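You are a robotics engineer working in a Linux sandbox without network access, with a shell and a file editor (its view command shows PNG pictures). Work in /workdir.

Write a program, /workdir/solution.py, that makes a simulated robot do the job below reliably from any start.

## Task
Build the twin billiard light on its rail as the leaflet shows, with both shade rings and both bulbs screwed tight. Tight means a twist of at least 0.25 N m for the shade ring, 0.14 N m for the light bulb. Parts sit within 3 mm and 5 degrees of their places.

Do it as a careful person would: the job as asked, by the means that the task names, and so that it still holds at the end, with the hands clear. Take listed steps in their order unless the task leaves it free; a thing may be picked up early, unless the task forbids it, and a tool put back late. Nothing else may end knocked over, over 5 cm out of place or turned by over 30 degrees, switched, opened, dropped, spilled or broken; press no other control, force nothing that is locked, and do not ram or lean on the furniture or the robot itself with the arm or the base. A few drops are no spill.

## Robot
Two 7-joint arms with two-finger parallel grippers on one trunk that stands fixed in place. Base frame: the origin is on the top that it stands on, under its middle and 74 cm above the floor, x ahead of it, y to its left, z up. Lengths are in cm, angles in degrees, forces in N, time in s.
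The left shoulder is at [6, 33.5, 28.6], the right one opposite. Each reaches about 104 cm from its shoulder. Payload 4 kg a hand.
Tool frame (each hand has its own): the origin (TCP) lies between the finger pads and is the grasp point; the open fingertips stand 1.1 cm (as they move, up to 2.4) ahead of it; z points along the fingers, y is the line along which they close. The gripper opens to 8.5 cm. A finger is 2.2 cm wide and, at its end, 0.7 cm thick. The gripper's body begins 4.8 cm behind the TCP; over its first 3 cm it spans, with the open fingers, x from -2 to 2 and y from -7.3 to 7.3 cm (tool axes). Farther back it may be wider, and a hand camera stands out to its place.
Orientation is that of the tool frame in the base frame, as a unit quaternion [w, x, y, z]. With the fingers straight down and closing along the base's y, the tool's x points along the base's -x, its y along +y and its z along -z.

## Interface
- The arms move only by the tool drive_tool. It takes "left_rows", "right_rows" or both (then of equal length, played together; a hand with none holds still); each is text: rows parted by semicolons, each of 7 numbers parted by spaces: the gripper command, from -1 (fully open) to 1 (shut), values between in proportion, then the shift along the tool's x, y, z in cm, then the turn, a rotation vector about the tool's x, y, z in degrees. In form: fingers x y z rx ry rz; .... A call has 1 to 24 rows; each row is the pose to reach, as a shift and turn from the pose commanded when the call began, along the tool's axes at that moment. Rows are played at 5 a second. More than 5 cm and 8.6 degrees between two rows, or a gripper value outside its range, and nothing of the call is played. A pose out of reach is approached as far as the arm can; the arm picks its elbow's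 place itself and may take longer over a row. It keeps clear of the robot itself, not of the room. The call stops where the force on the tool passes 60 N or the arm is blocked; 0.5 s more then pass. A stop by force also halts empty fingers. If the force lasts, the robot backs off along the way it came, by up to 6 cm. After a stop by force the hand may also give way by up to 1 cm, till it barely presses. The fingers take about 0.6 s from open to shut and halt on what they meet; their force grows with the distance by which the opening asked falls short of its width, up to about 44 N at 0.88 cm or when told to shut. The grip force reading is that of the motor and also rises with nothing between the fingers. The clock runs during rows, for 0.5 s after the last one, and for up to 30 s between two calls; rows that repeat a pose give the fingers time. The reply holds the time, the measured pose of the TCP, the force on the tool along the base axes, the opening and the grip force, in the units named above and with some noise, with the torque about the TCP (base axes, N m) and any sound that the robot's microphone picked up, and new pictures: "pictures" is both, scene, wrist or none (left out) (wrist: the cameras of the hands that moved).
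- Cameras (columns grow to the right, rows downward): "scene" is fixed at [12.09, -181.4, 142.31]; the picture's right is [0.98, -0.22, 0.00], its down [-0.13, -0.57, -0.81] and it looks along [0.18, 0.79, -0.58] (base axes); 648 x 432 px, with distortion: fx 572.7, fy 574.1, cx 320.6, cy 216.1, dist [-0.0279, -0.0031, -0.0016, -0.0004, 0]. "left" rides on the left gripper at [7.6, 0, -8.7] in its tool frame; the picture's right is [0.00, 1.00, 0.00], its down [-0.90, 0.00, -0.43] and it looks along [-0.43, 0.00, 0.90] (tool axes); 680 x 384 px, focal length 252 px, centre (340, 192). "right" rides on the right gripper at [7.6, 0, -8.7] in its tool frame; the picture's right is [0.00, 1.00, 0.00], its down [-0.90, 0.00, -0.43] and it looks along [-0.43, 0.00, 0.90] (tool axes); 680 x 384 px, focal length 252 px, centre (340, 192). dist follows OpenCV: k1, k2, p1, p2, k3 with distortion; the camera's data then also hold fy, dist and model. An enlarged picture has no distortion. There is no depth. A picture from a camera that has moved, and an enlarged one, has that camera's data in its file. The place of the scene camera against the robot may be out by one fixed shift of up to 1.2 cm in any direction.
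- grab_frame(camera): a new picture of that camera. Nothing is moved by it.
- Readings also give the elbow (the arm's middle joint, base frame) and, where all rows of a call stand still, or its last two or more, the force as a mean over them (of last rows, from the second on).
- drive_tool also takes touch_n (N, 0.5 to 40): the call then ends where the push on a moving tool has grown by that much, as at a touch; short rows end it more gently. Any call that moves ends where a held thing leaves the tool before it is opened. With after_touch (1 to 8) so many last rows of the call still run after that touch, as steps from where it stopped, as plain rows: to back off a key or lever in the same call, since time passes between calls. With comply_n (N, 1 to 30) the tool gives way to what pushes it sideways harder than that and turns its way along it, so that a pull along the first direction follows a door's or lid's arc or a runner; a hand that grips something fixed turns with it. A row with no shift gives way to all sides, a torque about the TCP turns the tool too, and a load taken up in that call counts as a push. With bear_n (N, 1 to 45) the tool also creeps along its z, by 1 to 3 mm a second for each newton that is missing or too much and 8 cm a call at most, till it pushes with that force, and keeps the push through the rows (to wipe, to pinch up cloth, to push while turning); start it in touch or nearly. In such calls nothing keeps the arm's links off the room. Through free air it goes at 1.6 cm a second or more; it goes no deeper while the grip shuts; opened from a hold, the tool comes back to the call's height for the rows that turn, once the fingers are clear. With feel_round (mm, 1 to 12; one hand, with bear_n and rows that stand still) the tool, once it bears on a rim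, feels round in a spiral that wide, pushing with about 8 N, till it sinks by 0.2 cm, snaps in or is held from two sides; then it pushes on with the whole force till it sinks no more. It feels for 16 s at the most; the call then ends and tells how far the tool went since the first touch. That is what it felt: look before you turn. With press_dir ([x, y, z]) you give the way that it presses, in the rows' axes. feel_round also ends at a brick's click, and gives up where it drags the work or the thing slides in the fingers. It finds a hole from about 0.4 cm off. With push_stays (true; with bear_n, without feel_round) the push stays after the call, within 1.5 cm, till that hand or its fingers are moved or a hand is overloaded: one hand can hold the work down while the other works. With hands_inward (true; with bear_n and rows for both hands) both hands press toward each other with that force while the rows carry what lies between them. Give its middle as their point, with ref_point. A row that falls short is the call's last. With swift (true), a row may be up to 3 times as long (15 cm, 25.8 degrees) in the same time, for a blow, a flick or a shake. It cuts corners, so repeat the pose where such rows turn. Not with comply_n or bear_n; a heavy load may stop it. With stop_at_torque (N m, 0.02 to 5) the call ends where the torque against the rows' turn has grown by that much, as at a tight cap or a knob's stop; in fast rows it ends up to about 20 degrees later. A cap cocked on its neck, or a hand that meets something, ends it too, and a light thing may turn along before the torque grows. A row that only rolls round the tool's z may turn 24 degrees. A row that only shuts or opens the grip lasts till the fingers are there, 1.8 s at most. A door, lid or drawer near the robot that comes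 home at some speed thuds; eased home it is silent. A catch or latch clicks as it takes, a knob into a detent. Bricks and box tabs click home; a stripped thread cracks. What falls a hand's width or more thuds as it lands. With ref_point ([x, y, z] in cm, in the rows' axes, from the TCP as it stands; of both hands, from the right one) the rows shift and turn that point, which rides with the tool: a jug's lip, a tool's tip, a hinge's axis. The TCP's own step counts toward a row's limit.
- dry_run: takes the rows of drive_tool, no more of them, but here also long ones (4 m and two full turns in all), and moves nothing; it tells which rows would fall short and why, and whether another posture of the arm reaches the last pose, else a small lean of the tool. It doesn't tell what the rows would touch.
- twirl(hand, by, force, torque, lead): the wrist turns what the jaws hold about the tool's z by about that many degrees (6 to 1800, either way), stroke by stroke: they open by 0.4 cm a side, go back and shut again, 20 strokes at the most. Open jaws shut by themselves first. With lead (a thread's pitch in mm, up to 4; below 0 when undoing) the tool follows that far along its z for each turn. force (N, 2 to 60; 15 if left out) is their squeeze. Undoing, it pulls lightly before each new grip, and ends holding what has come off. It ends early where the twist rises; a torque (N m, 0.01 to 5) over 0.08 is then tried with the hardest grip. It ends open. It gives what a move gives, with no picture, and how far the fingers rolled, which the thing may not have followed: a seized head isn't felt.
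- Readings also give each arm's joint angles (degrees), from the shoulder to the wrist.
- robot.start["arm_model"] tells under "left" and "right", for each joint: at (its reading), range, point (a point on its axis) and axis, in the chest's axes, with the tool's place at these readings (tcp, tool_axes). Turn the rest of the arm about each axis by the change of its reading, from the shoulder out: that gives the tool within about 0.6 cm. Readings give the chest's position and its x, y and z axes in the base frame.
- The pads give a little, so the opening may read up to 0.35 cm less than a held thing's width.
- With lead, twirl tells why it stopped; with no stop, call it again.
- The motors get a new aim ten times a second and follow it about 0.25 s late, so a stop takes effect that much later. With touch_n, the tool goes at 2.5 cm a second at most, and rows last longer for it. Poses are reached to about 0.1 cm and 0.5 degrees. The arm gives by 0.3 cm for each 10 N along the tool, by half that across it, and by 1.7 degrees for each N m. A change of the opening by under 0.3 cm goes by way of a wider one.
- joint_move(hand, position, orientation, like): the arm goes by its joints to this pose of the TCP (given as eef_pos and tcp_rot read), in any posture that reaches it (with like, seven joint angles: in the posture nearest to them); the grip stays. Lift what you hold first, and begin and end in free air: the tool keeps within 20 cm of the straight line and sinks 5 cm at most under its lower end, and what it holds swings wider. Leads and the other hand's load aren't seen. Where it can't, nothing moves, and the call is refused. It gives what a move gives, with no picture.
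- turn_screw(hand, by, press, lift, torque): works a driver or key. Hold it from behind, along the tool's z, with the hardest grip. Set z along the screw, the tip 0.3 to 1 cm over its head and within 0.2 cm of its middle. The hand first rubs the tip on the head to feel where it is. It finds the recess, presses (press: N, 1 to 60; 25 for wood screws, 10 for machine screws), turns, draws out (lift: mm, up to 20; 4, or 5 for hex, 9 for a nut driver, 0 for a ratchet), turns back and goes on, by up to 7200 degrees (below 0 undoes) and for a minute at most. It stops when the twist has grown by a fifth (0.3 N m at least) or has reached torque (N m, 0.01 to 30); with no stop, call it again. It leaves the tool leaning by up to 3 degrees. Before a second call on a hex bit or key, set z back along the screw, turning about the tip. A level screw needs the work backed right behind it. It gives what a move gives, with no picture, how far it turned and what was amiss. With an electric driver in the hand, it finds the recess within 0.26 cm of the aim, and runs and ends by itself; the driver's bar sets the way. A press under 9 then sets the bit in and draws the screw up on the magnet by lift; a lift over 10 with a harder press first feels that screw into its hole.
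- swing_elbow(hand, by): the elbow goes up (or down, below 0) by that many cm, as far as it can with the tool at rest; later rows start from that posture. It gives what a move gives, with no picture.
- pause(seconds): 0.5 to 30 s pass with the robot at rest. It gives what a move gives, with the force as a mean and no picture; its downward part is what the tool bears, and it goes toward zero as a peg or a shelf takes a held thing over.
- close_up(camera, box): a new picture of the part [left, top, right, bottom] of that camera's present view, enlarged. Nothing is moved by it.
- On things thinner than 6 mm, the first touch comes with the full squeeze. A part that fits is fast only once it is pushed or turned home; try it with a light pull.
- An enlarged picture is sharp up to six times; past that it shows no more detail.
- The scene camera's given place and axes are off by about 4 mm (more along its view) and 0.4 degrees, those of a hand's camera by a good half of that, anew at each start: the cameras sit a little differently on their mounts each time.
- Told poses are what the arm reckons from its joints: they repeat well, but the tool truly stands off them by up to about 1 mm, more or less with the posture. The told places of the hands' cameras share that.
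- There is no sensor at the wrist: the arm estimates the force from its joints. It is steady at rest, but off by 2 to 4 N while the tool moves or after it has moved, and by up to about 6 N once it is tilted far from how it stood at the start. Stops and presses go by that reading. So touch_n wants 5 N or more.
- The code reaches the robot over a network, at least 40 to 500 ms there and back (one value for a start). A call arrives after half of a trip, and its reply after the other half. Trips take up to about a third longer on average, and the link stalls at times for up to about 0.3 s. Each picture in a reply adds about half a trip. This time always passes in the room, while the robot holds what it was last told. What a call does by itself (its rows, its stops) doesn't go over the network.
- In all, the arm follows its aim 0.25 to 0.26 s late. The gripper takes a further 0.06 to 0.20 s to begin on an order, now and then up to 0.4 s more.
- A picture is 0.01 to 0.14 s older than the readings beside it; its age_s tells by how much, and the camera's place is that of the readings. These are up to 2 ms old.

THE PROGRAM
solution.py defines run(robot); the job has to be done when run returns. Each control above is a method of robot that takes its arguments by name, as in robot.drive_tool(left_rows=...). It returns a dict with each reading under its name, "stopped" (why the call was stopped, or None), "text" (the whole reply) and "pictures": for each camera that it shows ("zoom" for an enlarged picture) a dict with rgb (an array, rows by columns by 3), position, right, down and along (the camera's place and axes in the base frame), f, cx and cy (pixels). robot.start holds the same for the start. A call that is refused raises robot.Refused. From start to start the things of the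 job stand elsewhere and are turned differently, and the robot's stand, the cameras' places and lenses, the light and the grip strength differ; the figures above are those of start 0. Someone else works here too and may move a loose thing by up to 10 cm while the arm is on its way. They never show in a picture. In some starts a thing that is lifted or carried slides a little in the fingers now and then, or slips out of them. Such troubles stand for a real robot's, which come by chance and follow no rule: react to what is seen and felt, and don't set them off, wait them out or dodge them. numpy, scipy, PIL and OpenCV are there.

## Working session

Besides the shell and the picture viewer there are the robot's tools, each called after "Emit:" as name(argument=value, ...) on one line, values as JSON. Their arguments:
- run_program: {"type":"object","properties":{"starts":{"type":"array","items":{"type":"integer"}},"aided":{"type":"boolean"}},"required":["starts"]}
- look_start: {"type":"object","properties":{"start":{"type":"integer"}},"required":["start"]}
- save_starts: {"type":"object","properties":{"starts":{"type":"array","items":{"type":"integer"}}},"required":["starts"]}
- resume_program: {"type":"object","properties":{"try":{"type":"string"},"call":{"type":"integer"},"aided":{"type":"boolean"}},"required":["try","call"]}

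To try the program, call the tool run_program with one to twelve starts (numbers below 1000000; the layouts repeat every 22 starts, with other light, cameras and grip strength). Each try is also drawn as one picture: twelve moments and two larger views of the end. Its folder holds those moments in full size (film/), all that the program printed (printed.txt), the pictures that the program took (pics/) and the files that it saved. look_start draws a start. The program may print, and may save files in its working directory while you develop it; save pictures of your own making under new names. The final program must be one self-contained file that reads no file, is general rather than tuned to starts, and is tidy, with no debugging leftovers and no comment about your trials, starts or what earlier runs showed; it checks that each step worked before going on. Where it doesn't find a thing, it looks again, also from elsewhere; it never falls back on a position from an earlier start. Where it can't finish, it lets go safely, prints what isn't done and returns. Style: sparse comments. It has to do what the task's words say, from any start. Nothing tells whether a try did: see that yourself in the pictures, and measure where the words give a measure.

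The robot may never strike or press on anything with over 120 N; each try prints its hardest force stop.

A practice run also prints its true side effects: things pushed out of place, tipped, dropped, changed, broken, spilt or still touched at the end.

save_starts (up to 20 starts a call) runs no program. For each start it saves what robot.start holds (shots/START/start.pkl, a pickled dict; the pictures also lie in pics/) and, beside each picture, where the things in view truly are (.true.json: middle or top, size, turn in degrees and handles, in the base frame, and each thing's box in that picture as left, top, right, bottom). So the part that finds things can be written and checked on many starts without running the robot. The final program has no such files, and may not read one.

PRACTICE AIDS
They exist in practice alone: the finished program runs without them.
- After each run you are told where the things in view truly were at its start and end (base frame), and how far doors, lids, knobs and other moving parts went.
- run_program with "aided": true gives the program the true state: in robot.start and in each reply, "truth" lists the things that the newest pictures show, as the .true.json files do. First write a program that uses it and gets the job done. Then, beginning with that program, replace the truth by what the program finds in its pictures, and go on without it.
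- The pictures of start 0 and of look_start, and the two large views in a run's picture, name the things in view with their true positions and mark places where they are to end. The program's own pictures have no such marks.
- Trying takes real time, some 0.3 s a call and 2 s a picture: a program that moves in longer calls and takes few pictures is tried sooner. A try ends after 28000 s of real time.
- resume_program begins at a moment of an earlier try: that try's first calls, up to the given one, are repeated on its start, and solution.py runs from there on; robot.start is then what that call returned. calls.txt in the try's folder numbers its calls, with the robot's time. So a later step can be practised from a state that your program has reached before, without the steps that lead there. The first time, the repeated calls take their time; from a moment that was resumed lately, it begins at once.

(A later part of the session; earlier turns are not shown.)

Emit:
run_program(starts=[0,1,2,3,4,5,6,7,8,9,10,11], aided=true)

```text
start 0: the program ran to its end; ended at 2227 s after 999 calls; force stops 0; side effects: none; picture: runs/028_start0/film.png
truly, at the start (base frame, cm): ribbed lamp collar middle [49.1, -17.3, 3.6], turned 135.0 degrees; shade gasket middle [42.8, -23.7, 4.4], turned 135.0 degrees; lamp shade middle [21.6, -20.2, 4.7], turned 135.0 degrees; brass washer middle [36.4, -30.1, 4.3], turned 135.0 degrees; ribbed lamp collar middle [68.2, 1.8, 3.6], turned 135.0 degrees; shade gasket middle [74.6, 8.1, 4.4], turned 135.0 degrees; lamp shade middle [71.1, 29.3, 4.7], turned 135.0 degrees; brass washer middle [81.0, 14.5, 4.3], turned 135.0 degrees; shade ring middle [30.1, -36.4, 2.4], turned 135.0 degrees; light bulb middle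 [55.9, -10.6, 6.0], turned 135.0 degrees; shade ring middle [87.3, 20.9, 2.4], turned 135.0 degrees; light bulb middle [61.5, -4.9, 6.0], turned 135.0 degrees; light rail middle [46.7, 4.2, 6.2], turned 45.0 degrees; billiard light leaflet middle [27.5, 29.6, 13.3], turned 44.0 degrees; lamp work board middle [50.6, 0.4, 2.3], turned 45.0 degrees
truly, at the end (base frame, cm): ribbed lamp collar middle [37.8, -4.6, 6.6], turned 150.0 degrees; lamp shade middle [37.8, -4.5, 12.0], turned 132.0 degrees; brass washer middle [37.8, -4.7, 9.4], turned -93.0 degrees; ribbed lamp collar middle [55.5, 13.1, 6.6], turned 113.0 degrees; lamp shade middle [55.5, 13.1, 12.0], turned 130.0 degrees; brass washer middle [55.5, 13.0, 9.4], turned 137.0 degrees; shade ring middle [37.8, -4.6, 11.2], turned 172.0 degrees; light bulb middle [55.8, -10.6, 6.0], turned 135.0 degrees; shade ring middle [55.5, 13.1, 11.2], turned 132.0 degrees; light bulb middle [61.5, -4.9, 6.0], turned 135.0 degrees; billiard light leaflet middle [27.5, 29.6, 13.3], turned 44.0 degrees; teal t-shirt middle [43.8, 67.7, 3.5], its own corners (two of the hem, then the upper outer ends) [[46.4, 73.7, 0.1], [46.1, 66.8, 0.1], [35.6, 61.0, 0.1], [39.4, 68.8, 0.1]], the middle of its top edge [41.2, 68.1, 7.7], 17% lying open
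Looking again: the right arm stopped: the held thing left the tool
Looking again: the right arm stopped: the held thing left the tool
Looking again: the right arm stopped: stopped in row 3 (right hand): the held thing left the tool; the commanded pose is now the measured one
Looking again: the left arm stopped: the held thing left the tool
Looking again: the left arm stopped: the held thing left the tool
Looking again: the fingers missed the washer
Looking again: the fingers missed the washer
Looking again: the fingers missed the washer
Looking again: the fingers missed the washer
Looking again: the fingers missed the washer
Looking again: the fingers missed the washer
Looking again: the fingers missed the washer
Looking again: the fingers missed the washer
Looking again: the ring isn't where it was
Looking again: the left arm stopped: the held thing left the tool
Looking again: the left arm stopped: the held thing left the tool
Looking again: the right arm stopped: the held thing left the tool
Looking again: the right arm stopped: the held thing left the tool
The light is built; both rings and both bulbs are tight.

start 1: the program ran to its end; ended at 2101 s after 738 calls; force stops 0; side effects: none; picture: runs/028_start1/film.png
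truly, at the start (base frame, cm): ribbed lamp collar middle [49.1, -17.3, 3.6], turned 135.0 degrees; shade gasket middle [42.8, -23.7, 4.4], turned 135.0 degrees; lamp shade middle [21.6, -20.2, 4.7], turned 135.0 degrees; brass washer middle [36.4, -30.1, 4.3], turned 135.0 degrees; ribbed lamp collar middle [68.2, 1.8, 3.6], turned 135.0 degrees; shade gasket middle [74.6, 8.1, 4.4], turned 135.0 degrees; lamp shade middle [71.1, 29.3, 4.7], turned 135.0 degrees; brass washer middle [81.0, 14.5, 4.3], turned 135.0 degrees; shade ring middle [30.1, -36.4, 2.4], turned 135.0 degrees; light bulb middle [55.9, -10.6, 6.0], turned 135.0 degrees; shade ring middle [87.3, 20.9, 2.4], turned 135.0 degrees; light bulb middle [61.5, -5.0, 6.0], turned 135.0 degrees; light rail middle [46.7, 4.2, 6.2], turned 45.0 degrees; billiard light leaflet middle [36.9, 33.2, 13.3], turned 41.0 degrees; lamp work board middle [50.6, 0.4, 2.3], turned 45.0 degrees
truly, at the end (base frame, cm): ribbed lamp collar middle [37.8, -4.6, 6.6], turned 149.0 degrees; lamp shade middle [37.8, -4.5, 12.0], turned 133.0 degrees; brass washer middle [37.8, -4.5, 9.4], turned 96.0 degrees; ribbed lamp collar middle [55.6, 13.1, 6.6], turned 121.0 degrees; shade gasket middle [55.6, 13.1, 8.8], turned 100.0 degrees; lamp shade middle [47.6, 20.9, 8.1], turned -177.0 degrees; brass washer middle [67.5, 15.5, 1.9], turned 111.0 degrees; shade ring middle [30.0, -36.4, 2.4], turned 135.0 degrees; light bulb middle [55.9, -10.6, 6.0], turned 135.0 degrees; shade ring middle [87.3, 20.8, 2.4], turned 135.0 degrees; light bulb middle [61.5, -4.9, 6.0], turned 135.0 degrees; billiard light leaflet middle [36.9, 33.3, 13.3], turned 41.0 degrees; teal t-shirt middle [43.8, 67.7, 3.5], its own corners (two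 of the hem, then the upper outer ends) [[46.4, 73.7, 0.1], [46.1, 66.8, 0.1], [35.6, 61.0, 0.1], [39.4, 68.8, 0.1]], the middle of its top edge [41.2, 68.1, 7.7], 17% lying open
Looking again: the right arm stopped: the held thing left the tool
Looking again: the washer isn't where it was
Looking again: the right arm stopped: the held thing left the tool
Looking again: the left arm stopped: the held thing left the tool
Looking again: the left arm stopped: the held thing left the tool
Looking again: a shade has come off
Giving up: the shade is nowhere to be seen
Not fitted: shade, washer, ring, ring

start 2: the program ran to its end; ended at 1929 s after 999 calls; force stops 0; side effects: none; picture: runs/028_start2/film.png
truly, at the start (base frame, cm): ribbed lamp collar middle [49.1, -17.3, 3.6], turned 135.0 degrees; shade gasket middle [42.8, -23.7, 4.4], turned 135.0 degrees; lamp shade middle [21.6, -20.2, 4.7], turned 135.0 degrees; brass washer middle [36.4, -30.1, 4.3], turned 135.0 degrees; ribbed lamp collar middle [68.2, 1.8, 3.6], turned 135.0 degrees; shade gasket middle [74.6, 8.1, 4.4], turned 135.0 degrees; lamp shade middle [71.1, 29.3, 4.7], turned 135.0 degrees; brass washer middle [81.0, 14.5, 4.3], turned 135.0 degrees; shade ring middle [30.1, -36.4, 2.4], turned 135.0 degrees; light bulb middle [55.9, -10.6, 6.0], turned 135.0 degrees; shade ring middle [87.3, 20.9, 2.4], turned 135.0 degrees; light bulb middle [61.5, -5.0, 6.0], turned 135.0 degrees; teal t-shirt middle [43.8, 67.7, 3.5], its own corners (two of the hem, then the upper outer ends) [[46.4, 73.7, 0.1], [46.1, 66.8, 0.1], [35.6, 61.0, 0.1], [39.4, 68.8, 0.1]], the middle of its top edge [41.2, 68.1, 7.7], 17% lying open; polisher lid middle [2.9, 83.5, 33.1], turned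 to -0.0 degrees (shut 0.0, open 102.0); polishing pad middle [2.8, 83.4, 25.6], turned to -0.0 degrees (shut 0.0, open 360.0); ball polisher middle [2.5, 83.1, 25.4], turned 135.0 degrees
truly, at the end (base frame, cm): ribbed lamp collar middle [36.0, -6.0, 6.6], turned 154.0 degrees; lamp shade middle [36.1, -6.0, 12.0], turned 136.0 degrees; brass washer middle [36.1, -6.0, 9.4], turned -92.0 degrees; ribbed lamp collar middle [52.3, 13.1, 6.6], turned 127.0 degrees; lamp shade middle [52.3, 13.1, 12.0], turned 148.0 degrees; brass washer middle [52.3, 13.0, 9.4], turned 132.0 degrees; shade ring middle [36.0, -6.0, 11.2], turned -96.0 degrees; light bulb middle [55.9, -10.6, 6.0], turned 135.0 degrees; shade ring middle [52.3, 13.1, 11.2], turned 82.0 degrees; light bulb middle [61.5, -4.9, 6.0], turned 135.0 degrees; teal t-shirt middle [43.8, 67.7, 3.5], its own corners (two of the hem, then the upper outer ends) [[46.4, 73.7, 0.1], [46.1, 66.8, 0.1], [35.6, 61.0, 0.1], [39.4, 68.8, 0.1]], the middle of its top edge [41.2, 68.1, 7.7], 17% lying open; billiard light leaflet middle [24.3, 17.2, 13.3], turned 49.0 degrees
truly, parts that move: polisher lid turns from 0 (shut) to 102 (open) degrees: -0 at the start, -0 to -0 on the way, -0 at the end; polishing pad turns from 0 (shut) to 360 (open) degrees: -0 at the start, -0 to -0 on the way, -0 at the end
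Looking again: the right arm stopped: the held thing left the tool
Looking again: the washer isn't where it was
Looking again: the right arm stopped: the held thing left the tool
Looking again: the fingers missed the washer
Looking again: the fingers missed the washer
Looking again: the left arm stopped: the held thing left the tool
Looking again: the fingers missed the washer
Looking again: the fingers missed the washer
Looking again: the fingers missed the washer
Looking again: the fingers missed the washer
Looking again: the left arm stopped: the held thing left the tool
Looking again: the washer isn't where it was
Looking again: the washer isn't where it was
Looking again: the washer isn't where it was
Looking again: the washer isn't where it was
Looking again: the left arm stopped: the held thing left the tool
Looking again: the left arm stopped: the held thing left the tool
Looking again: the right arm stopped: the held thing left the tool
Looking again: the right arm stopped: the held thing left the tool
The light is built; both rings and both bulbs are tight.

start 3: the program ran to its end; ended at 1058 s after 581 calls; force stops 0; side effects: none; picture: runs/028_start3/film.png
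truly, at the start (base frame, cm): ribbed lamp collar middle [49.1, -17.3, 3.6], turned 135.0 degrees; shade gasket middle [42.8, -23.7, 4.4], turned 135.0 degrees; lamp shade middle [21.6, -20.2, 4.7], turned 135.0 degrees; brass washer middle [36.4, -30.1, 4.3], turned 135.0 degrees; ribbed lamp collar middle [68.2, 1.8, 3.6], turned 135.0 degrees; shade gasket middle [74.6, 8.1, 4.4], turned 135.0 degrees; lamp shade middle [71.1, 29.3, 4.7], turned 135.0 degrees; brass washer middle [81.0, 14.5, 4.3], turned 135.0 degrees; shade ring middle [30.1, -36.4, 2.4], turned 135.0 degrees; light bulb middle [55.9, -10.6, 6.0], turned 135.0 degrees; shade ring middle [87.3, 20.9, 2.4], turned 135.0 degrees; light bulb middle [61.5, -5.0, 6.0], turned 135.0 degrees; light rail middle [46.7, 4.2, 6.2], turned 45.0 degrees; billiard light leaflet middle [34.3, 32.9, 13.3], turned 43.0 degrees; lamp work board middle [50.6, 0.4, 2.3], turned 45.0 degrees; teal t-shirt middle [43.8, 67.7, 3.5], its own corners (two of the hem, then the upper outer ends) [[46.4, 73.7, 0.1], [46.1, 66.8, 0.1], [35.6, 61.0, 0.1], [39.4, 68.8, 0.1]], the middle of its top edge [41.2, 68.1, 7.7], 17% lying open
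truly, at the end (base frame, cm): ribbed lamp collar middle [37.8, -4.7, 6.6], turned 151.0 degrees; shade gasket middle [37.8, -4.6, 8.8], turned 170.0 degrees; lamp shade middle [37.8, -4.7, 12.0], turned 137.0 degrees; brass washer middle [33.5, -6.1, 10.6], turned 133.0 degrees; ribbed lamp collar middle [55.6, 13.1, 6.6], turned 120.0 degrees; lamp shade middle [55.5, 13.0, 12.0], turned 136.0 degrees; brass washer middle [81.0, 14.5, 4.3], turned 135.0 degrees; shade ring middle [30.1, -36.4, 2.4], turned 135.0 degrees; light bulb middle [55.9, -10.6, 6.0], turned 135.0 degrees; shade ring middle [87.3, 20.9, 2.4], turned 135.0 degrees; light bulb middle [61.5, -5.0, 6.0], turned 135.0 degrees; billiard light leaflet middle [34.3, 32.9, 13.3], turned 43.0 degrees; teal t-shirt middle [43.8, 67.7, 3.5], its own corners (two of the hem, then the upper outer ends) [[46.4, 73.7, 0.1], [46.1, 66.8, 0.1], [35.6, 61.0, 0.1], [39.4, 68.8, 0.1]], the middle of its top edge [41.2, 68.1, 7.7], 17% lying open
truly, parts that move: polisher lid turns from 0 (shut) to 102 (open) degrees: -0 at the start, -0 to -0 on the way, -0 at the end
Looking again: the right arm stopped: the held thing left the tool
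Looking again: the fingers missed the washer
Looking again: the right arm stopped: the held thing left the tool
Looking again: the fingers missed the washer
Looking again: the fingers missed the washer
Looking again: the fingers missed the washer
Looking again: the fingers missed the washer
Looking again: the fingers missed the washer
Looking again: the fingers missed the washer
Looking again: the fingers missed the washer
Looking again: the right arm stopped: stopped in row 3 (right hand): the held thing left the tool; the commanded pose is now the measured one
Giving up: the washer doesn't come to sit right
Not fitted: washer, washer, ring, ring

start 4: the program ran to its end; ended at 2759 s after 1031 calls; force stops 0; side effects: none; picture: runs/028_start4/film.png
truly, at the start (base frame, cm): ribbed lamp collar middle [49.1, -17.3, 3.6], turned 135.0 degrees; shade gasket middle [42.8, -23.7, 4.4], turned 135.0 degrees; lamp shade middle [21.6, -20.2, 4.7], turned 135.0 degrees; brass washer middle [36.4, -30.1, 4.3], turned 135.0 degrees; ribbed lamp collar middle [68.2, 1.8, 3.6], turned 135.0 degrees; shade gasket middle [74.6, 8.1, 4.4], turned 135.0 degrees; lamp shade middle [71.1, 29.3, 4.7], turned 135.0 degrees; brass washer middle [81.0, 14.5, 4.3], turned 135.0 degrees; shade ring middle [30.1, -36.4, 2.4], turned 135.0 degrees; light bulb middle [55.9, -10.6, 6.0], turned 135.0 degrees; shade ring middle [87.3, 20.9, 2.4], turned 135.0 degrees; light bulb middle [61.5, -4.9, 6.0], turned 135.0 degrees; billiard light leaflet middle [29.0, 28.3, 13.3], turned 41.0 degrees; light rail middle [46.7, 4.2, 6.2], turned 45.0 degrees; lamp work board middle [50.6, 0.4, 2.3], turned 45.0 degrees
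truly, at the end (base frame, cm): ribbed lamp collar middle [37.9, -4.5, 6.6], turned 150.0 degrees; lamp shade middle [37.9, -4.5, 12.0], turned 134.0 degrees; brass washer middle [37.9, -4.5, 9.3], turned -93.0 degrees; ribbed lamp collar middle [55.6, 13.1, 6.6], turned 120.0 degrees; lamp shade middle [55.5, 13.2, 12.0], turned 137.0 degrees; brass washer middle [55.6, 13.1, 9.3], turned 159.0 degrees; shade ring middle [37.8, -4.5, 10.2], turned 148.0 degrees; light bulb middle [27.8, -13.5, 3.6], turned -59.0 degrees; shade ring middle [55.5, 13.1, 10.2], turned 132.0 degrees; light bulb middle [61.5, -5.0, 6.0], turned 135.0 degrees; billiard light leaflet middle [29.0, 28.3, 13.3], turned 41.0 degrees; teal t-shirt middle [43.8, 67.7, 3.5], its own corners (two of the hem, then the upper outer ends) [[46.4, 73.7, 0.1], [46.1, 66.8, 0.1], [35.6, 61.0, 0.1], [39.4, 68.8, 0.1]], the middle of its top edge [41.2, 68.1, 7.7], 17% lying open
Looking again: the right arm stopped: the held thing left the tool
Looking again: the right arm stopped: the held thing left the tool
Looking again: the fingers missed the washer
Looking again: the left arm stopped: the held thing left the tool
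Looking again: the left arm stopped: the held thing left the tool
Looking again: the ring isn't where it was
Looking again: the right arm stopped: the held thing left the tool
Looking again: the right arm stopped: the held thing left the tool
Looking again: the bulb doesn't show in the fingers
Looking again: the right arm stopped: it fell short
Looking again: the socket doesn't show
Looking again: the socket doesn't show
Looking again: the socket doesn't show
Looking again: the left arm stopped: stopped in row 12 (left hand): the held thing left the tool; the commanded pose is now the measured one
Looking again: the left arm stopped: it fell short
Giving up: the bulb doesn't come to sit right
Not fitted: bulb, bulb

start 5: the program ran to its end; ended at 1537 s after 751 calls; force stops 0; side effects: none; picture: runs/028_start5/film.png
truly, at the start (base frame, cm): ribbed lamp collar middle [49.1, -17.3, 3.6], turned 135.0 degrees; shade gasket middle [42.8, -23.7, 4.4], turned 135.0 degrees; lamp shade middle [21.6, -20.2, 4.7], turned 135.0 degrees; brass washer middle [36.4, -30.1, 4.3], turned 135.0 degrees; ribbed lamp collar middle [68.2, 1.8, 3.6], turned 135.0 degrees; shade gasket middle [74.6, 8.1, 4.4], turned 135.0 degrees; lamp shade middle [71.1, 29.3, 4.7], turned 135.0 degrees; brass washer middle [81.0, 14.5, 4.3], turned 135.0 degrees; shade ring middle [30.1, -36.4, 2.4], turned 135.0 degrees; light bulb middle [55.9, -10.6, 6.0], turned 135.0 degrees; shade ring middle [87.3, 20.9, 2.4], turned 135.0 degrees; light bulb middle [61.5, -5.0, 6.0], turned 135.0 degrees; teal t-shirt middle [43.8, 67.7, 3.5], its own corners (two of the hem, then the upper outer ends) [[46.4, 73.7, 0.1], [46.1, 66.8, 0.1], [35.6, 61.0, 0.1], [39.4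, 68.7, 0.1]], the middle of its top edge [41.2, 68.1, 7.7], 17% lying open; lamp work board middle [50.6, 0.4, 2.3], turned 45.0 degrees; polisher switch middle [-2.8, 66.5, 21.0], turned to -24.0 degrees (shut -24.0, open 24.0); light rail middle [46.7, 4.2, 6.2], turned 45.0 degrees
truly, at the end (base frame, cm): ribbed lamp collar middle [37.9, -4.6, 6.6], turned 152.0 degrees; lamp shade middle [37.9, -4.7, 12.0], turned 138.0 degrees; brass washer middle [40.0, -8.1, 12.4], turned -58.0 degrees; ribbed lamp collar middle [55.5, 13.1, 6.6], turned 120.0 degrees; lamp shade middle [55.5, 13.0, 12.0], turned 135.0 degrees; brass washer middle [81.0, 14.5, 4.3], turned 135.0 degrees; shade ring middle [30.1, -36.4, 2.4], turned 135.0 degrees; light bulb middle [55.9, -10.6, 6.0], turned 135.0 degrees; shade ring middle [87.3, 20.9, 2.4], turned 135.0 degrees; light bulb middle [61.5, -5.0, 6.0], turned 135.0 degrees; teal t-shirt middle [43.8, 67.7, 3.5], its own corners (two of the hem, then the upper outer ends) [[46.4, 73.7, 0.1], [46.1, 66.8, 0.1], [35.6, 61.0, 0.1], [39.4, 68.7, 0.1]], the middle of its top edge [41.2, 68.1, 7.7], 17% lying open
truly, parts that move: polisher switch turns from -24 (shut) to 24 (open) degrees: -24 at the start, -24 to -24 on the way, -24 at the end
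Looking again: the right arm stopped: the held thing left the tool
Looking again: the fingers missed the washer
Looking again: the fingers missed the washer
Looking again: the right arm stopped: the held thing left the tool
Looking again: the fingers missed the washer
Looking again: the fingers missed the washer
Looking again: the fingers missed the washer
Giving up: the washer is nowhere to be seen
Not fitted: washer, washer, ring, ring, bulb, bulb

start 6: the program crashed; ended at 2141 s after 778 calls; force stops 0; side effects: light bulb a on the floor; picture: runs/028_start6/film.png
truly, at the start (base frame, cm): ribbed lamp collar middle [49.1, -17.3, 3.6], turned 135.0 degrees; shade gasket middle [42.8, -23.7, 4.4], turned 135.0 degrees; lamp shade middle [21.6, -20.2, 4.7], turned 135.0 degrees; brass washer middle [36.4, -30.1, 4.3], turned 135.0 degrees; ribbed lamp collar middle [68.2, 1.8, 3.6], turned 135.0 degrees; shade gasket middle [74.6, 8.1, 4.4], turned 135.0 degrees; lamp shade middle [71.1, 29.3, 4.7], turned 135.0 degrees; brass washer middle [81.0, 14.5, 4.3], turned 135.0 degrees; shade ring middle [30.1, -36.4, 2.4], turned 135.0 degrees; light bulb middle [55.9, -10.6, 6.0], turned 135.0 degrees; shade ring middle [87.3, 20.9, 2.4], turned 135.0 degrees; light bulb middle [61.5, -5.0, 6.0], turned 135.0 degrees; light rail middle [46.7, 4.2, 6.2], turned 45.0 degrees; billiard light leaflet middle [24.9, 24.8, 13.3], turned 46.0 degrees; lamp work board middle [50.6, 0.4, 2.3], turned 45.0 degrees
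truly, at the end (base frame, cm): ribbed lamp collar middle [37.9, -4.6, 6.6], turned 147.0 degrees; lamp shade middle [37.9, -4.7, 12.0], turned 133.0 degrees; brass washer middle [37.9, -4.6, 9.3], turned 167.0 degrees; ribbed lamp collar middle [55.6, 13.1, 6.6], turned 120.0 degrees; lamp shade middle [55.6, 13.0, 12.0], turned 136.0 degrees; brass washer middle [55.6, 13.0, 9.3], turned 133.0 degrees; shade ring middle [37.9, -4.6, 10.2], turned -150.0 degrees; light bulb middle [65.0, -11.1, -72.1], turned 61.0 degrees; shade ring middle [55.6, 13.1, 10.2], turned 83.0 degrees; light bulb middle [61.5, -4.9, 6.0], turned 135.0 degrees; billiard light leaflet middle [24.9, 24.8, 13.3], turned 46.0 degrees; light rail middle [46.7, 4.2, 6.2], turned 45.0 degrees; lamp work board middle [50.6, 0.4, 2.3], turned 45.0 degrees
ght arm stopped: the held thing left the tool
Traceback (most recent call last):
  File "solution.py", line 1454, in run
    _run(SPY)
    ~~~~^^^^^
  File "solution.py", line 1366, in run
    job.build()
    ~~~~~~~~~^^
  File "solution.py", line 1351, in build
    self.search(part)
    ~~~~~~~~~~~^^^^^^
  File "solution.py", line 1029, in search
    found, score = self.look_closer(rough, part)
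                   ~~~~~~~~~~~~~~~~^^^^^^^^^^^^^
  File "solution.py", line 1006, in look_closer
    rivals = detect(part.kind, *self.bench.resting_poses(part, rough.middle, 1.2), views, 2, 0.8, 12)
  File "solution.py", line 433, in detect
    size = int(3 * shape.radius * view.f / np.percentile(norm(middles - view.eye, axis=1), 20)) | 1
                                           ~~~~~~~~~~~~~^^^^^^^^^^^^^^^^^^^^^^^^^^^^^^^^^^^^^^
IndexError: index -1 is out of bounds for axis 0 with size 0

start 7: the program ran to its end; ended at 2378 s after 890 calls; force stops 0; side effects: none; picture: runs/028_start7/film.png
truly, at the start (base frame, cm): ribbed lamp collar middle [49.1, -17.3, 3.6], turned 135.0 degrees; shade gasket middle [42.8, -23.7, 4.4], turned 135.0 degrees; lamp shade middle [21.6, -20.2, 4.7], turned 135.0 degrees; brass washer middle [36.4, -30.1, 4.3], turned 135.0 degrees; ribbed lamp collar middle [68.2, 1.8, 3.6], turned 135.0 degrees; shade gasket middle [74.6, 8.1, 4.4], turned 135.0 degrees; lamp shade middle [71.1, 29.3, 4.7], turned 135.0 degrees; brass washer middle [81.0, 14.5, 4.3], turned 135.0 degrees; shade ring middle [30.1, -36.4, 2.4], turned 135.0 degrees; light bulb middle [55.9, -10.6, 6.0], turned 135.0 degrees; shade ring middle [87.3, 20.9, 2.4], turned 135.0 degrees; light bulb middle [61.5, -5.0, 6.0], turned 135.0 degrees; light rail middle [46.7, 4.2, 6.2], turned 45.0 degrees; billiard light leaflet middle [22.8, 22.9, 13.3], turned 45.0 degrees; lamp work board middle [50.6, 0.4, 2.3], turned 45.0 degrees
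truly, at the end (base frame, cm): ribbed lamp collar middle [37.9, -4.6, 6.6], turned 150.0 degrees; lamp shade middle [37.8, -4.6, 12.0], turned 132.0 degrees; brass washer middle [37.9, -4.6, 9.3], turned 166.0 degrees; ribbed lamp collar middle [55.6, 13.1, 6.6], turned 120.0 degrees; lamp shade middle [55.6, 13.0, 12.0], turned 136.0 degrees; brass washer middle [55.6, 13.1, 9.3], turned 132.0 degrees; shade ring middle [37.8, -4.6, 10.2], turned -127.0 degrees; light bulb middle [31.4, -20.1, 3.6], turned 156.0 degrees; shade ring middle [55.5, 13.1, 10.2], turned 130.0 degrees; light bulb middle [61.5, -5.0, 6.0], turned 135.0 degrees; billiard light leaflet middle [22.8, 22.9, 13.3], turned 45.0 degrees; teal t-shirt middle [43.8, 67.7, 3.5], its own corners (two of the hem, then the upper outer ends) [[46.4, 73.7, 0.1], [46.1, 66.8, 0.1], [35.6, 61.0, 0.1], [39.4, 68.8, 0.1]], the middle of its top edge [41.2, 68.1, 7.7], 17% lying open
Looking again: the left arm stopped: stopped in row 4 (left hand): the held thing left the tool; the commanded pose is now the measured one
Looking again: the left arm stopped: the held thing left the tool
Looking again: the left arm stopped: the held thing left the tool
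Looking again: the right arm stopped: the held thing left the tool
Looking again: the right arm stopped: the held thing left the tool
Looking again: the right arm stopped: the held thing left the tool
Looking again: the left arm stopped: it fell short
Looking again: the left arm stopped: it fell short
Looking again: the left arm stopped: it fell short
Looking again: the left arm stopped: it fell short
Looking again: the left arm stopped: it fell short
Looking again: the left arm stopped: the held thing left the tool
Looking again: the right arm stopped: stopped in row 2 (right hand): the held thing left the tool; the commanded pose is now the measured one
Giving up: the bulb doesn't come to sit right
Not fitted: bulb, bulb

start 8: the program ran to its end; ended at 2488 s after 998 calls; force stops 0; side effects: none; picture: runs/028_start8/film.png
truly, at the start (base frame, cm): ribbed lamp collar middle [49.1, -17.3, 3.6], turned 135.0 degrees; shade gasket middle [42.8, -23.7, 4.4], turned 135.0 degrees; lamp shade middle [21.6, -20.2, 4.7], turned 135.0 degrees; brass washer middle [36.4, -30.1, 4.3], turned 135.0 degrees; ribbed lamp collar middle [68.2, 1.8, 3.6], turned 135.0 degrees; shade gasket middle [74.6, 8.1, 4.4], turned 135.0 degrees; lamp shade middle [71.1, 29.3, 4.7], turned 135.0 degrees; brass washer middle [81.0, 14.5, 4.3], turned 135.0 degrees; shade ring middle [30.1, -36.4, 2.4], turned 135.0 degrees; light bulb middle [55.9, -10.6, 6.0], turned 135.0 degrees; shade ring middle [87.3, 20.9, 2.4], turned 135.0 degrees; light bulb middle [61.5, -5.0, 6.0], turned 135.0 degrees; light rail middle [46.7, 4.2, 6.2], turned 45.0 degrees; billiard light leaflet middle [25.0, 22.5, 13.3], turned 34.0 degrees; lamp work board middle [50.6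, 0.4, 2.3], turned 45.0 degrees
truly, at the end (base frame, cm): ribbed lamp collar middle [37.8, -4.6, 6.6], turned 149.0 degrees; lamp shade middle [37.8, -4.6, 12.0], turned 132.0 degrees; brass washer middle [37.8, -4.5, 9.3], turned 168.0 degrees; ribbed lamp collar middle [55.6, 13.1, 6.6], turned 120.0 degrees; lamp shade middle [55.6, 13.1, 12.0], turned 135.0 degrees; brass washer middle [55.5, 13.0, 9.3], turned 100.0 degrees; shade ring middle [37.8, -4.6, 10.2], turned 164.0 degrees; light bulb middle [37.8, -4.6, 13.2], turned 89.0 degrees; shade ring middle [55.5, 13.1, 10.2], turned 92.0 degrees; light bulb middle [55.5, 13.1, 13.2], turned -14.0 degrees; billiard light leaflet middle [25.0, 22.5, 13.3], turned 34.0 degrees; teal t-shirt middle [43.8, 67.7, 3.5], its own corners (two of the hem, then the upper outer ends) [[46.4, 73.7, 0.1], [46.1, 66.8, 0.1], [35.6, 61.0, 0.1], [39.4, 68.8, 0.1]], the middle of its top edge [41.2, 68.1, 7.7], 17% lying open
Looking again: the right arm stopped: stopped in row 3 (right hand): the held thing left the tool; the commanded pose is now the measured one
Looking again: the left arm stopped: stopped in row 9 (left hand): the held thing left the tool; the commanded pose is now the measured one
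Looking again: the right arm stopped: the held thing left the tool
Looking again: the right arm stopped: it fell short
Looking again: the left arm stopped: it fell short
Looking again: the left arm stopped: the held thing left the tool
Looking again: the left arm stopped: the held thing left the tool
Looking again: the left arm stopped: the held thing left the tool
Looking again: the bulb doesn't show in the fingers
Looking again: the bulb doesn't show in the fingers
The light is built; both rings and both bulbs are tight.

start 9: the program ran to its end; ended at 1664 s after 706 calls; force stops 0; side effects: none; picture: runs/028_start9/film.png
truly, at the start (base frame, cm): ribbed lamp collar middle [49.1, -17.3, 3.6], turned 135.0 degrees; shade gasket middle [42.8, -23.7, 4.4], turned 135.0 degrees; lamp shade middle [21.6, -20.2, 4.7], turned 135.0 degrees; brass washer middle [36.4, -30.1, 4.3], turned 135.0 degrees; ribbed lamp collar middle [68.2, 1.8, 3.6], turned 135.0 degrees; shade gasket middle [74.6, 8.1, 4.4], turned 135.0 degrees; lamp shade middle [71.1, 29.3, 4.7], turned 135.0 degrees; brass washer middle [81.0, 14.5, 4.3], turned 135.0 degrees; shade ring middle [30.1, -36.4, 2.4], turned 135.0 degrees; light bulb middle [55.9, -10.6, 6.0], turned 135.0 degrees; shade ring middle [87.3, 20.9, 2.4], turned 135.0 degrees; light bulb middle [61.5, -5.0, 6.0], turned 135.0 degrees; light rail middle [46.7, 4.2, 6.2], turned 45.0 degrees; billiard light leaflet middle [30.7, 28.6, 13.3], turned 56.0 degrees; lamp work board middle [50.6, 0.4, 2.3], turned 45.0 degrees
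truly, at the end (base frame, cm): ribbed lamp collar middle [37.9, -4.6, 6.6], turned 150.0 degrees; lamp shade middle [37.8, -4.6, 12.0], turned 132.0 degrees; brass washer middle [37.8, -4.6, 9.3], turned 167.0 degrees; ribbed lamp collar middle [55.6, 12.9, 6.6], turned 120.0 degrees; lamp shade middle [55.6, 12.9, 12.0], turned 136.0 degrees; brass washer middle [55.6, 12.9, 9.3], turned 134.0 degrees; shade ring middle [37.9, -4.7, 10.2], turned 167.0 degrees; light bulb middle [37.9, -4.7, 13.2], turned 157.0 degrees; shade ring middle [55.6, 13.0, 10.2], turned 123.0 degrees; light bulb middle [55.6, 13.0, 13.2], turned 60.0 degrees; billiard light leaflet middle [30.7, 28.6, 13.3], turned 56.0 degrees; teal t-shirt middle [43.8, 67.7, 3.5], its own corners (two of the hem, then the upper outer ends) [[46.4, 73.7, 0.1], [46.1, 66.8, 0.1], [35.6, 61.0, 0.1], [39.4, 68.8, 0.1]], the middle of its top edge [41.2, 68.1, 7.7], 17% lying open
Looking again: the right arm stopped: the held thing left the tool
Looking again: the left arm stopped: it fell short
Looking again: the left arm stopped: the held thing left the tool
Looking again: the left arm stopped: the held thing left the tool
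Looking again: the left arm stopped: the held thing left the tool
The light is built; both rings and both bulbs are tight.

start 10: the program ran to its end; ended at 1714 s after 579 calls; force stops 0; side effects: none; picture: runs/028_start10/film.png
truly, at the start (base frame, cm): ribbed lamp collar middle [49.1, -17.3, 3.6], turned 135.0 degrees; shade gasket middle [42.8, -23.7, 4.4], turned 135.0 degrees; lamp shade middle [21.6, -20.2, 4.7], turned 135.0 degrees; brass washer middle [36.4, -30.1, 4.3], turned 135.0 degrees; ribbed lamp collar middle [68.2, 1.8, 3.6], turned 135.0 degrees; shade gasket middle [74.6, 8.1, 4.4], turned 135.0 degrees; lamp shade middle [71.1, 29.3, 4.7], turned 135.0 degrees; brass washer middle [81.0, 14.5, 4.3], turned 135.0 degrees; shade ring middle [30.1, -36.4, 2.4], turned 135.0 degrees; light bulb middle [55.9, -10.6, 6.0], turned 135.0 degrees; shade ring middle [87.3, 20.9, 2.4], turned 135.0 degrees; light bulb middle [61.5, -5.0, 6.0], turned 135.0 degrees; teal t-shirt middle [43.8, 67.7, 3.5], its own corners (two of the hem, then the upper outer ends) [[46.4, 73.7, 0.1], [46.1, 66.8, 0.1], [35.6, 61.0, 0.1], [39.4, 68.8, 0.1]], the middle of its top edge [41.2, 68.1, 7.7], 17% lying open; light rail middle [46.7, 4.2, 6.2], turned 45.0 degrees; lamp work board middle [50.6, 0.4, 2.3], turned 45.0 degrees
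truly, at the end (base frame, cm): ribbed lamp collar middle [38.3, -18.2, 4.5], turned 22.0 degrees; shade gasket middle [42.8, -23.7, 4.4], turned 135.0 degrees; lamp shade middle [21.4, -20.3, 4.7], turned 134.0 degrees; brass washer middle [36.4, -30.1, 4.3], turned 135.0 degrees; ribbed lamp collar middle [55.4, 13.1, 6.6], turned 112.0 degrees; shade gasket middle [74.6, 8.1, 4.4], turned 135.0 degrees; lamp shade middle [71.1, 29.3, 4.7], turned 135.0 degrees; brass washer middle [81.0, 14.5, 4.3], turned 135.0 degrees; shade ring middle [30.1, -36.4, 2.4], turned 135.0 degrees; light bulb middle [55.9, -10.6, 6.0], turned 135.0 degrees; shade ring middle [87.3, 20.9, 2.4], turned 135.0 degrees; light bulb middle [61.5, -5.0, 6.0], turned 135.0 degrees; billiard light leaflet middle [31.4, 25.9, 13.3], turned 48.0 degrees; teal t-shirt middle [43.8, 67.7, 3.5], its own corners (two of the hem, then the upper outer ends) [[46.4, 73.7, 0.1], [46.1, 66.8, 0.1], [35.6, 61.0, 0.1], [39.4, 68.8, 0.1]], the middle of its top edge [41.2, 68.1, 7.7], 17% lying open
Looking again: the left arm stopped: the held thing left the tool
Looking again: the collar isn't where it was
Looking again: the left arm stopped: the held thing left the tool
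Looking again: the right arm stopped: the held thing left the tool
Looking again: the right arm stopped: the held thing left the tool
Looking again: the collar sits too far askew in the fingers
Looking again: the collar sits too far askew in the fingers
Looking again: the collar sits too far askew in the fingers
Looking again: the collar sits too far askew in the fingers
Looking again: the collar isn't where it was
Looking again: the socket doesn't show
Looking again: the collar sits too far askew in the fingers
Looking again: the collar sits too far askew in the fingers
Looking again: the collar sits too far askew in the fingers
Giving up: the collar doesn't come to sit right
Not fitted: collar, gasket, gasket, shade, shade

start 11: the program ran to its end; ended at 1344 s after 474 calls; force stops 0; side effects: none; picture: runs/028_start11/film.png
truly, at the start (base frame, cm): ribbed lamp collar middle [49.1, -17.3, 3.6], turned 135.0 degrees; shade gasket middle [42.8, -23.7, 4.4], turned 135.0 degrees; lamp shade middle [21.6, -20.2, 4.7], turned 135.0 degrees; brass washer middle [36.4, -30.1, 4.3], turned 135.0 degrees; ribbed lamp collar middle [68.2, 1.8, 3.6], turned 135.0 degrees; shade gasket middle [74.6, 8.1, 4.4], turned 135.0 degrees; lamp shade middle [71.1, 29.3, 4.7], turned 135.0 degrees; brass washer middle [81.0, 14.5, 4.3], turned 135.0 degrees; shade ring middle [30.1, -36.4, 2.4], turned 135.0 degrees; light bulb middle [55.9, -10.6, 6.0], turned 135.0 degrees; shade ring middle [87.3, 20.9, 2.4], turned 135.0 degrees; light bulb middle [61.5, -4.9, 6.0], turned 135.0 degrees; light rail middle [46.7, 4.2, 6.2], turned 45.0 degrees; billiard light leaflet middle [32.1, 29.2, 13.3], turned 32.0 degrees; lamp work board middle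 [50.6, 0.4, 2.3], turned 45.0 degrees
truly, at the end (base frame, cm): ribbed lamp collar middle [49.1, -17.3, 3.6], turned 135.0 degrees; shade gasket middle [42.8, -23.7, 4.4], turned 135.0 degrees; lamp shade middle [21.6, -20.2, 4.7], turned 135.0 degrees; brass washer middle [36.4, -30.1, 4.3], turned 135.0 degrees; ribbed lamp collar middle [64.2, 8.4, 4.6], turned 48.0 degrees; shade gasket middle [74.6, 8.1, 4.4], turned 135.0 degrees; lamp shade middle [71.1, 29.3, 4.7], turned 135.0 degrees; brass washer middle [81.0, 14.5, 4.3], turned 135.0 degrees; shade ring middle [30.1, -36.4, 2.4], turned 135.0 degrees; light bulb middle [55.9, -10.6, 6.0], turned 135.0 degrees; shade ring middle [87.3, 20.9, 2.4], turned 135.0 degrees; light bulb middle [61.5, -4.9, 6.0], turned 135.0 degrees; billiard light leaflet middle [32.1, 29.2, 13.3], turned 32.0 degrees; teal t-shirt middle [43.8, 67.7, 3.5], its own corners (two of the hem, then the upper outer ends) [[46.4, 73.7, 0.1], [46.1, 66.8, 0.1], [35.6, 61.0, 0.1], [39.4, 68.8, 0.1]], the middle of its top edge [41.2, 68.1, 7.7], 17% lying open
Looking again: the collar isn't where it was
Looking again: the left arm stopped: the held thing left the tool
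Looking again: the left arm stopped: the held thing left the tool
Looking again: the collar sits too far askew in the fingers
Looking again: the socket doesn't show
Looking again: the socket doesn't show
Looking again: the socket doesn't show
Looking again: the socket doesn't show
Looking again: the collar doesn't show in the fingers
Looking again: the collar doesn't show in the fingers
Looking again: the collar doesn't show in the fingers
Giving up: the collar doesn't come to sit right
Not fitted: collar, collar, gasket, gasket, shade, shade
```

```bash
cd /workdir
X='^(survey|calibrated|confirm|socket|held|put|inspect|shade check|search|FIT)'
for s in 3 5; do echo == $s; W=150 ./ev 028_start$s "$X" | sed -n '/SLIP washer/,$p' | head -30; done; W=220 ./lg 028_start3 "fingers missed" 16 0 1 | grep -v "close\b"
```

```text
== 3
FORCED SLIP washer 5
TROUBLE the right arm stopped: the held thing left the tool
closer [36.11 -23.71 1.82] [0. -0. 1.] 0.92 ERR [0.11 0.09 -0.08] tilt 0/0
choose washer right 4.9 [36.11 -23.71 3.73] yaw 45 z [0. 0. -1.] 5.8 False [17. 31. 0. 131. -0. 18. 28.]
TROUBLE the fingers missed the washer
closer [36.5 -23.76 1.82] [0. 0. 1.] 0.91 ERR [0.1 0.04 -0.08] tilt 0/0
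choose washer right 6.3 [36.5 -23.76 3.73] yaw -45 z [0. 0. -1.] 5.8 False [17. 31. 0. 130. -0. 18. -62.]
FORCED SLIP washer 14
TROUBLE the right arm stopped: the held thing left the tool
closer [35.47 -8.49 10.62] [0.25 0.38 0.89] 0.86 ERR [0.07 0.01 0.02] tilt 27/27
choose washer right 13.5 [35.97 -7.77 12.46] yaw 75 z [-0.29 -0.52 -0.8 ] 5.8 False [46. 49. 0. 78. 8. 89. 22.]
TROUBLE the fingers missed the washer
closer [38. -9.2 10.59] [-0.01 0.44 0.9 ] 0.88 ERR [-0. -0. -0.01] tilt 26/26
choose washer right 13.1 [37.97 -7.57 11.88] yaw 91 z [0.01 -0.44 -0.9 ] 5.8 False [51. 40. 0. 92. 18. 69. 31.]
TROUBLE the fingers missed the washer
closer [34.99 -8.14 10.55] [0.27 0.37 0.89] 0.88 ERR [-0.01 0.06 -0.05] tilt 27/27
choose washer right 14.6 [35.51 -7.41 12.39] yaw 35 z [-0.39 -0.46 -0.8 ] 5.8 False [44. 50. 0. 76. 4. 91. -7.]
TROUBLE the fingers missed the washer
closer [36.35 -8.91 10.61] [0.18 0.41 0.9 ] 0.87 ERR [0.05 0.09 0.01] tilt 26/27
choose washer right 15.9 [36.73 -7.99 12.5 ] yaw 81 z [-0.13 -0.08 -0.99] 5.8 False [38. 31. 0. 103. -1. 55. 43.]
TROUBLE the fingers missed the washer
closer [34.36 -7.51 10.56] [0.36 0.25 0.9 ] 0.88 ERR [0.06 0.09 -0.04] tilt 26/26
choose washer right 13.6 [35.18 -6.89 12.39] yaw 50 z [-0.21 -0.06 -0.98] 5.8 False [38. 32. 0. 101. -5. 58. 14.]
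TROUBLE the fingers missed the washer
closer [33.38 -5.23 10.69] [0.44 0.03 0.9 ] 0.86 ERR [0.08 0.07 0.09] tilt 26/27
choose washer right 8.7 [34.38 -5.1 12.39] yaw 22 z [-0.51 -0.06 -0.86] 5.8 False [34. 44. 0. 86. -14. 79. -8.]
TROUBLE the fingers missed the washer
closer [33.61 -2.76 10.65] [0.41 -0.19 0.89] 0.86 ERR [0.01 0.04 0.05] tilt 27/27
choose washer right 11.2 [34.42 -3.14 12.49] yaw -6 z [-0.56 0.2 -0.8 ] 5.8 False [27. 43. 0. 91. -27. 75. -22.]
TROUBLE the fingers missed the washer
== 5
FORCED SLIP washer 8
TROUBLE the right arm stopped: the held thing left the tool
closer [35.23 -19.91 1.79] [0. 0. 1.] 0.92 ERR [-0.07 -0.01 -0.11] tilt 0/0
choose washer right 6.4 [35.31 -20.05 3.82] yaw -60 z [-0.04 0.08 -1. ] 5.8 False [19. 32. 0. 129. -14. 21. -66.]
TROUBLE the fingers missed the washer
closer [34.18 -20.56 1.7 ] [0. 0. 1.] 0.94 ERR [-0.02 0.04 -0.2 ] tilt 0/0
choose washer right 6.2 [34.18 -20.72 3.82] yaw -90 z [0. 0.09 -1. ] 5.8 False [19. 30. 0. 134. -19. 15. -90.]
TROUBLE the fingers missed the washer
closer [31.97 -20.32 1.69] [0. 0. 1.] 0.96 ERR [-0.13 0.08 -0.21] tilt 0/0
choose washer right 5.4 [31.97 -20.32 3.73] yaw -75 z [0. 0. -1.] 5.8 False [26. 30. 0. 135. -0. 15. -101.]
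FORCED SLIP washer 19
TROUBLE the right arm stopped: the held thing left the tool
closer [35.17 -8.44 10.39] [0.27 0.35 0.9 ] 0.85 ERR [-0.13 0.06 -0.21] tilt 26/26
choose washer right 17.1 [35.7 -7.77 12.25] yaw 70 z [-0.32 -0.49 -0.81] 5.8 False [45. 48. 0. 79. 7. 88. 20.]
TROUBLE the fingers missed the washer
closer [38.02 -9.23 10.39] [-0.07 0.46 0.89] 0.84 ERR [-0.08 -0.03 -0.21] tilt 28/26
choose washer right 16.9 [37.87 -8.21 12.26] yaw 85 z [0.11 -0.13 -0.99] 5.8 False [45. 27. 0. 110. 14. 44. 30.]
TROUBLE the fingers missed the washer
closer [40.26 -8.49 10.49] [-0.23 0.39 0.89] 0.71 ERR [-0.04 0.01 -0.11] tilt 27/26
choose washer right 15.8 [39.41 -7.06 11.75] yaw 121 z [0.23 -0.39 -0.89] 5.8 False [55. 36. 0. 101. 29. 58. 46.]
TROUBLE the fingers missed the washer
closer [39.88 -7.58 11.44] [-0.8 -0.6 -0. ] 0.28 TRUE [40. -8.1 12.4] tilt 90
closer [39.88 -7.91 11.69] [-0.79 -0.62 -0.01] 0.31 ERR [-0.12 0.19 -0.71] tilt 90/90
closer [39.94 -7.77 11.38] [0.8 0.6 -0.01] 0.33 TRUE [40. -8.1 12.4] tilt 90
closer [39.71 -7.89 11.54] [-0.79 -0.61 -0.01] 0.32 ERR [-0.29 0.21 -0.86] tilt 90/90
closer [80.91 14.48 4.41] [-0.29 -0.11 0.95] 0.82 ERR [-0.09 -0.02 0.11] tilt 18/0
closer [80.82 14.44 4.73] [0.49 0.19 -0.85] 0.64 ERR [-0.18 -0.06 0.43] tilt 148/0
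closer [81.04 14.49 4.09] [-0.25 0.08 0.97] 0.84 ERR [0.04 -0.01 -0.21] tilt 15/0
closer [39.68 -7.89 11.75] [-0.8 -0.6 -0.02] 0.33 ERR [-0.32 0.21 -0.65] tilt 91/90
closer [39.95 -7.77 11.54] [0.8 0.6 -0.01] 0.33 ERR [-0.05 0.33 -0.86] tilt 90/90
FIT 313 washer 0
choose washer right 4.9 [36.11 -23.71 3.73] yaw 45 z [0. 0. -1.] 5.8 False [17. 31. 0. 131. -0. 18. 28.]
 314 t482 r [36.08 -23.74 13.02] q [4 18 -16 125 8 38 19] F [-1 0 0] g 6.88 0.1 
confirm washer [-0. -0.05 -0.03] 0.95 1.0 ERR [0.11 0.04 -0.08] tilt 0/0
 316 t485 r [36.14 -23.67 6.7 ] q [8 27 -12 129 13 25 15] F [0 -1 2] g 6.88 0.2 
confirm washer [-0.01 0.02 -0. ] 0.93 1.0 ERR [0.1 0.06 -0.08] tilt 0/0
 318 t487 r [36.12 -23.78 3.86] q [10 32 -9 131 15 18 13] F [0 -1 6] g 6.91 1.3 
confirm washer [0.02 0.02 0. ] 0.95 1.0 ERR [0.12 0.08 -0.08] tilt 0/0
 320 t489 r [36.16 -23.75 3.82] q [11 32 -8 131 15 19 12] F [-1 -2 8] g 6.96 2.0 
 321 t490 r [36.16 -23.78 3.82] q [10 32 -8 131 15 18 13] F [-2 -4 12] g 7.01 3.9 
 322 t491 r [36.19 -23.81 3.78] q [10 32 -9 130 15 19 14] F [-1 -5 14] g 7.04 5.2 
 323 t493 r [36.26 -23.97 3.79] q [12 31 -8 131 15 18 13] F [-1 -1 5] g 6.96 0.9 STOP row 6 (right hand): the force on the tool changed by as much as was asked; the commanded pose now lies on the row's line, as far along
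 324 t494 r [36.19 -23.71 3.92] q [9 32 -10 130 14 20 14] F [0 -2 1] g 6.91 0.7 
 325 t495 r [36.27 -23.7 4.1 ] q [9 31 -10 130 14 20 14] F [1 -2 7] g 0.0 25.9 ('washer', (36.1, -23.6, 1.9), 0)
 326 t497 r [36.24 -23.7 4.11] q [9 31 -10 130 14 20 14] F [0 0 1] g 6.88 0.1 ('washer', (36.4, -23.8, 1.9), 0)
 327 t498 r [36.01 -23.66 6.54] q [8 27 -12 129 13 24 15] F [0 0 -1] g 6.91 0.1 
TROUBLE the fingers missed the washer
```

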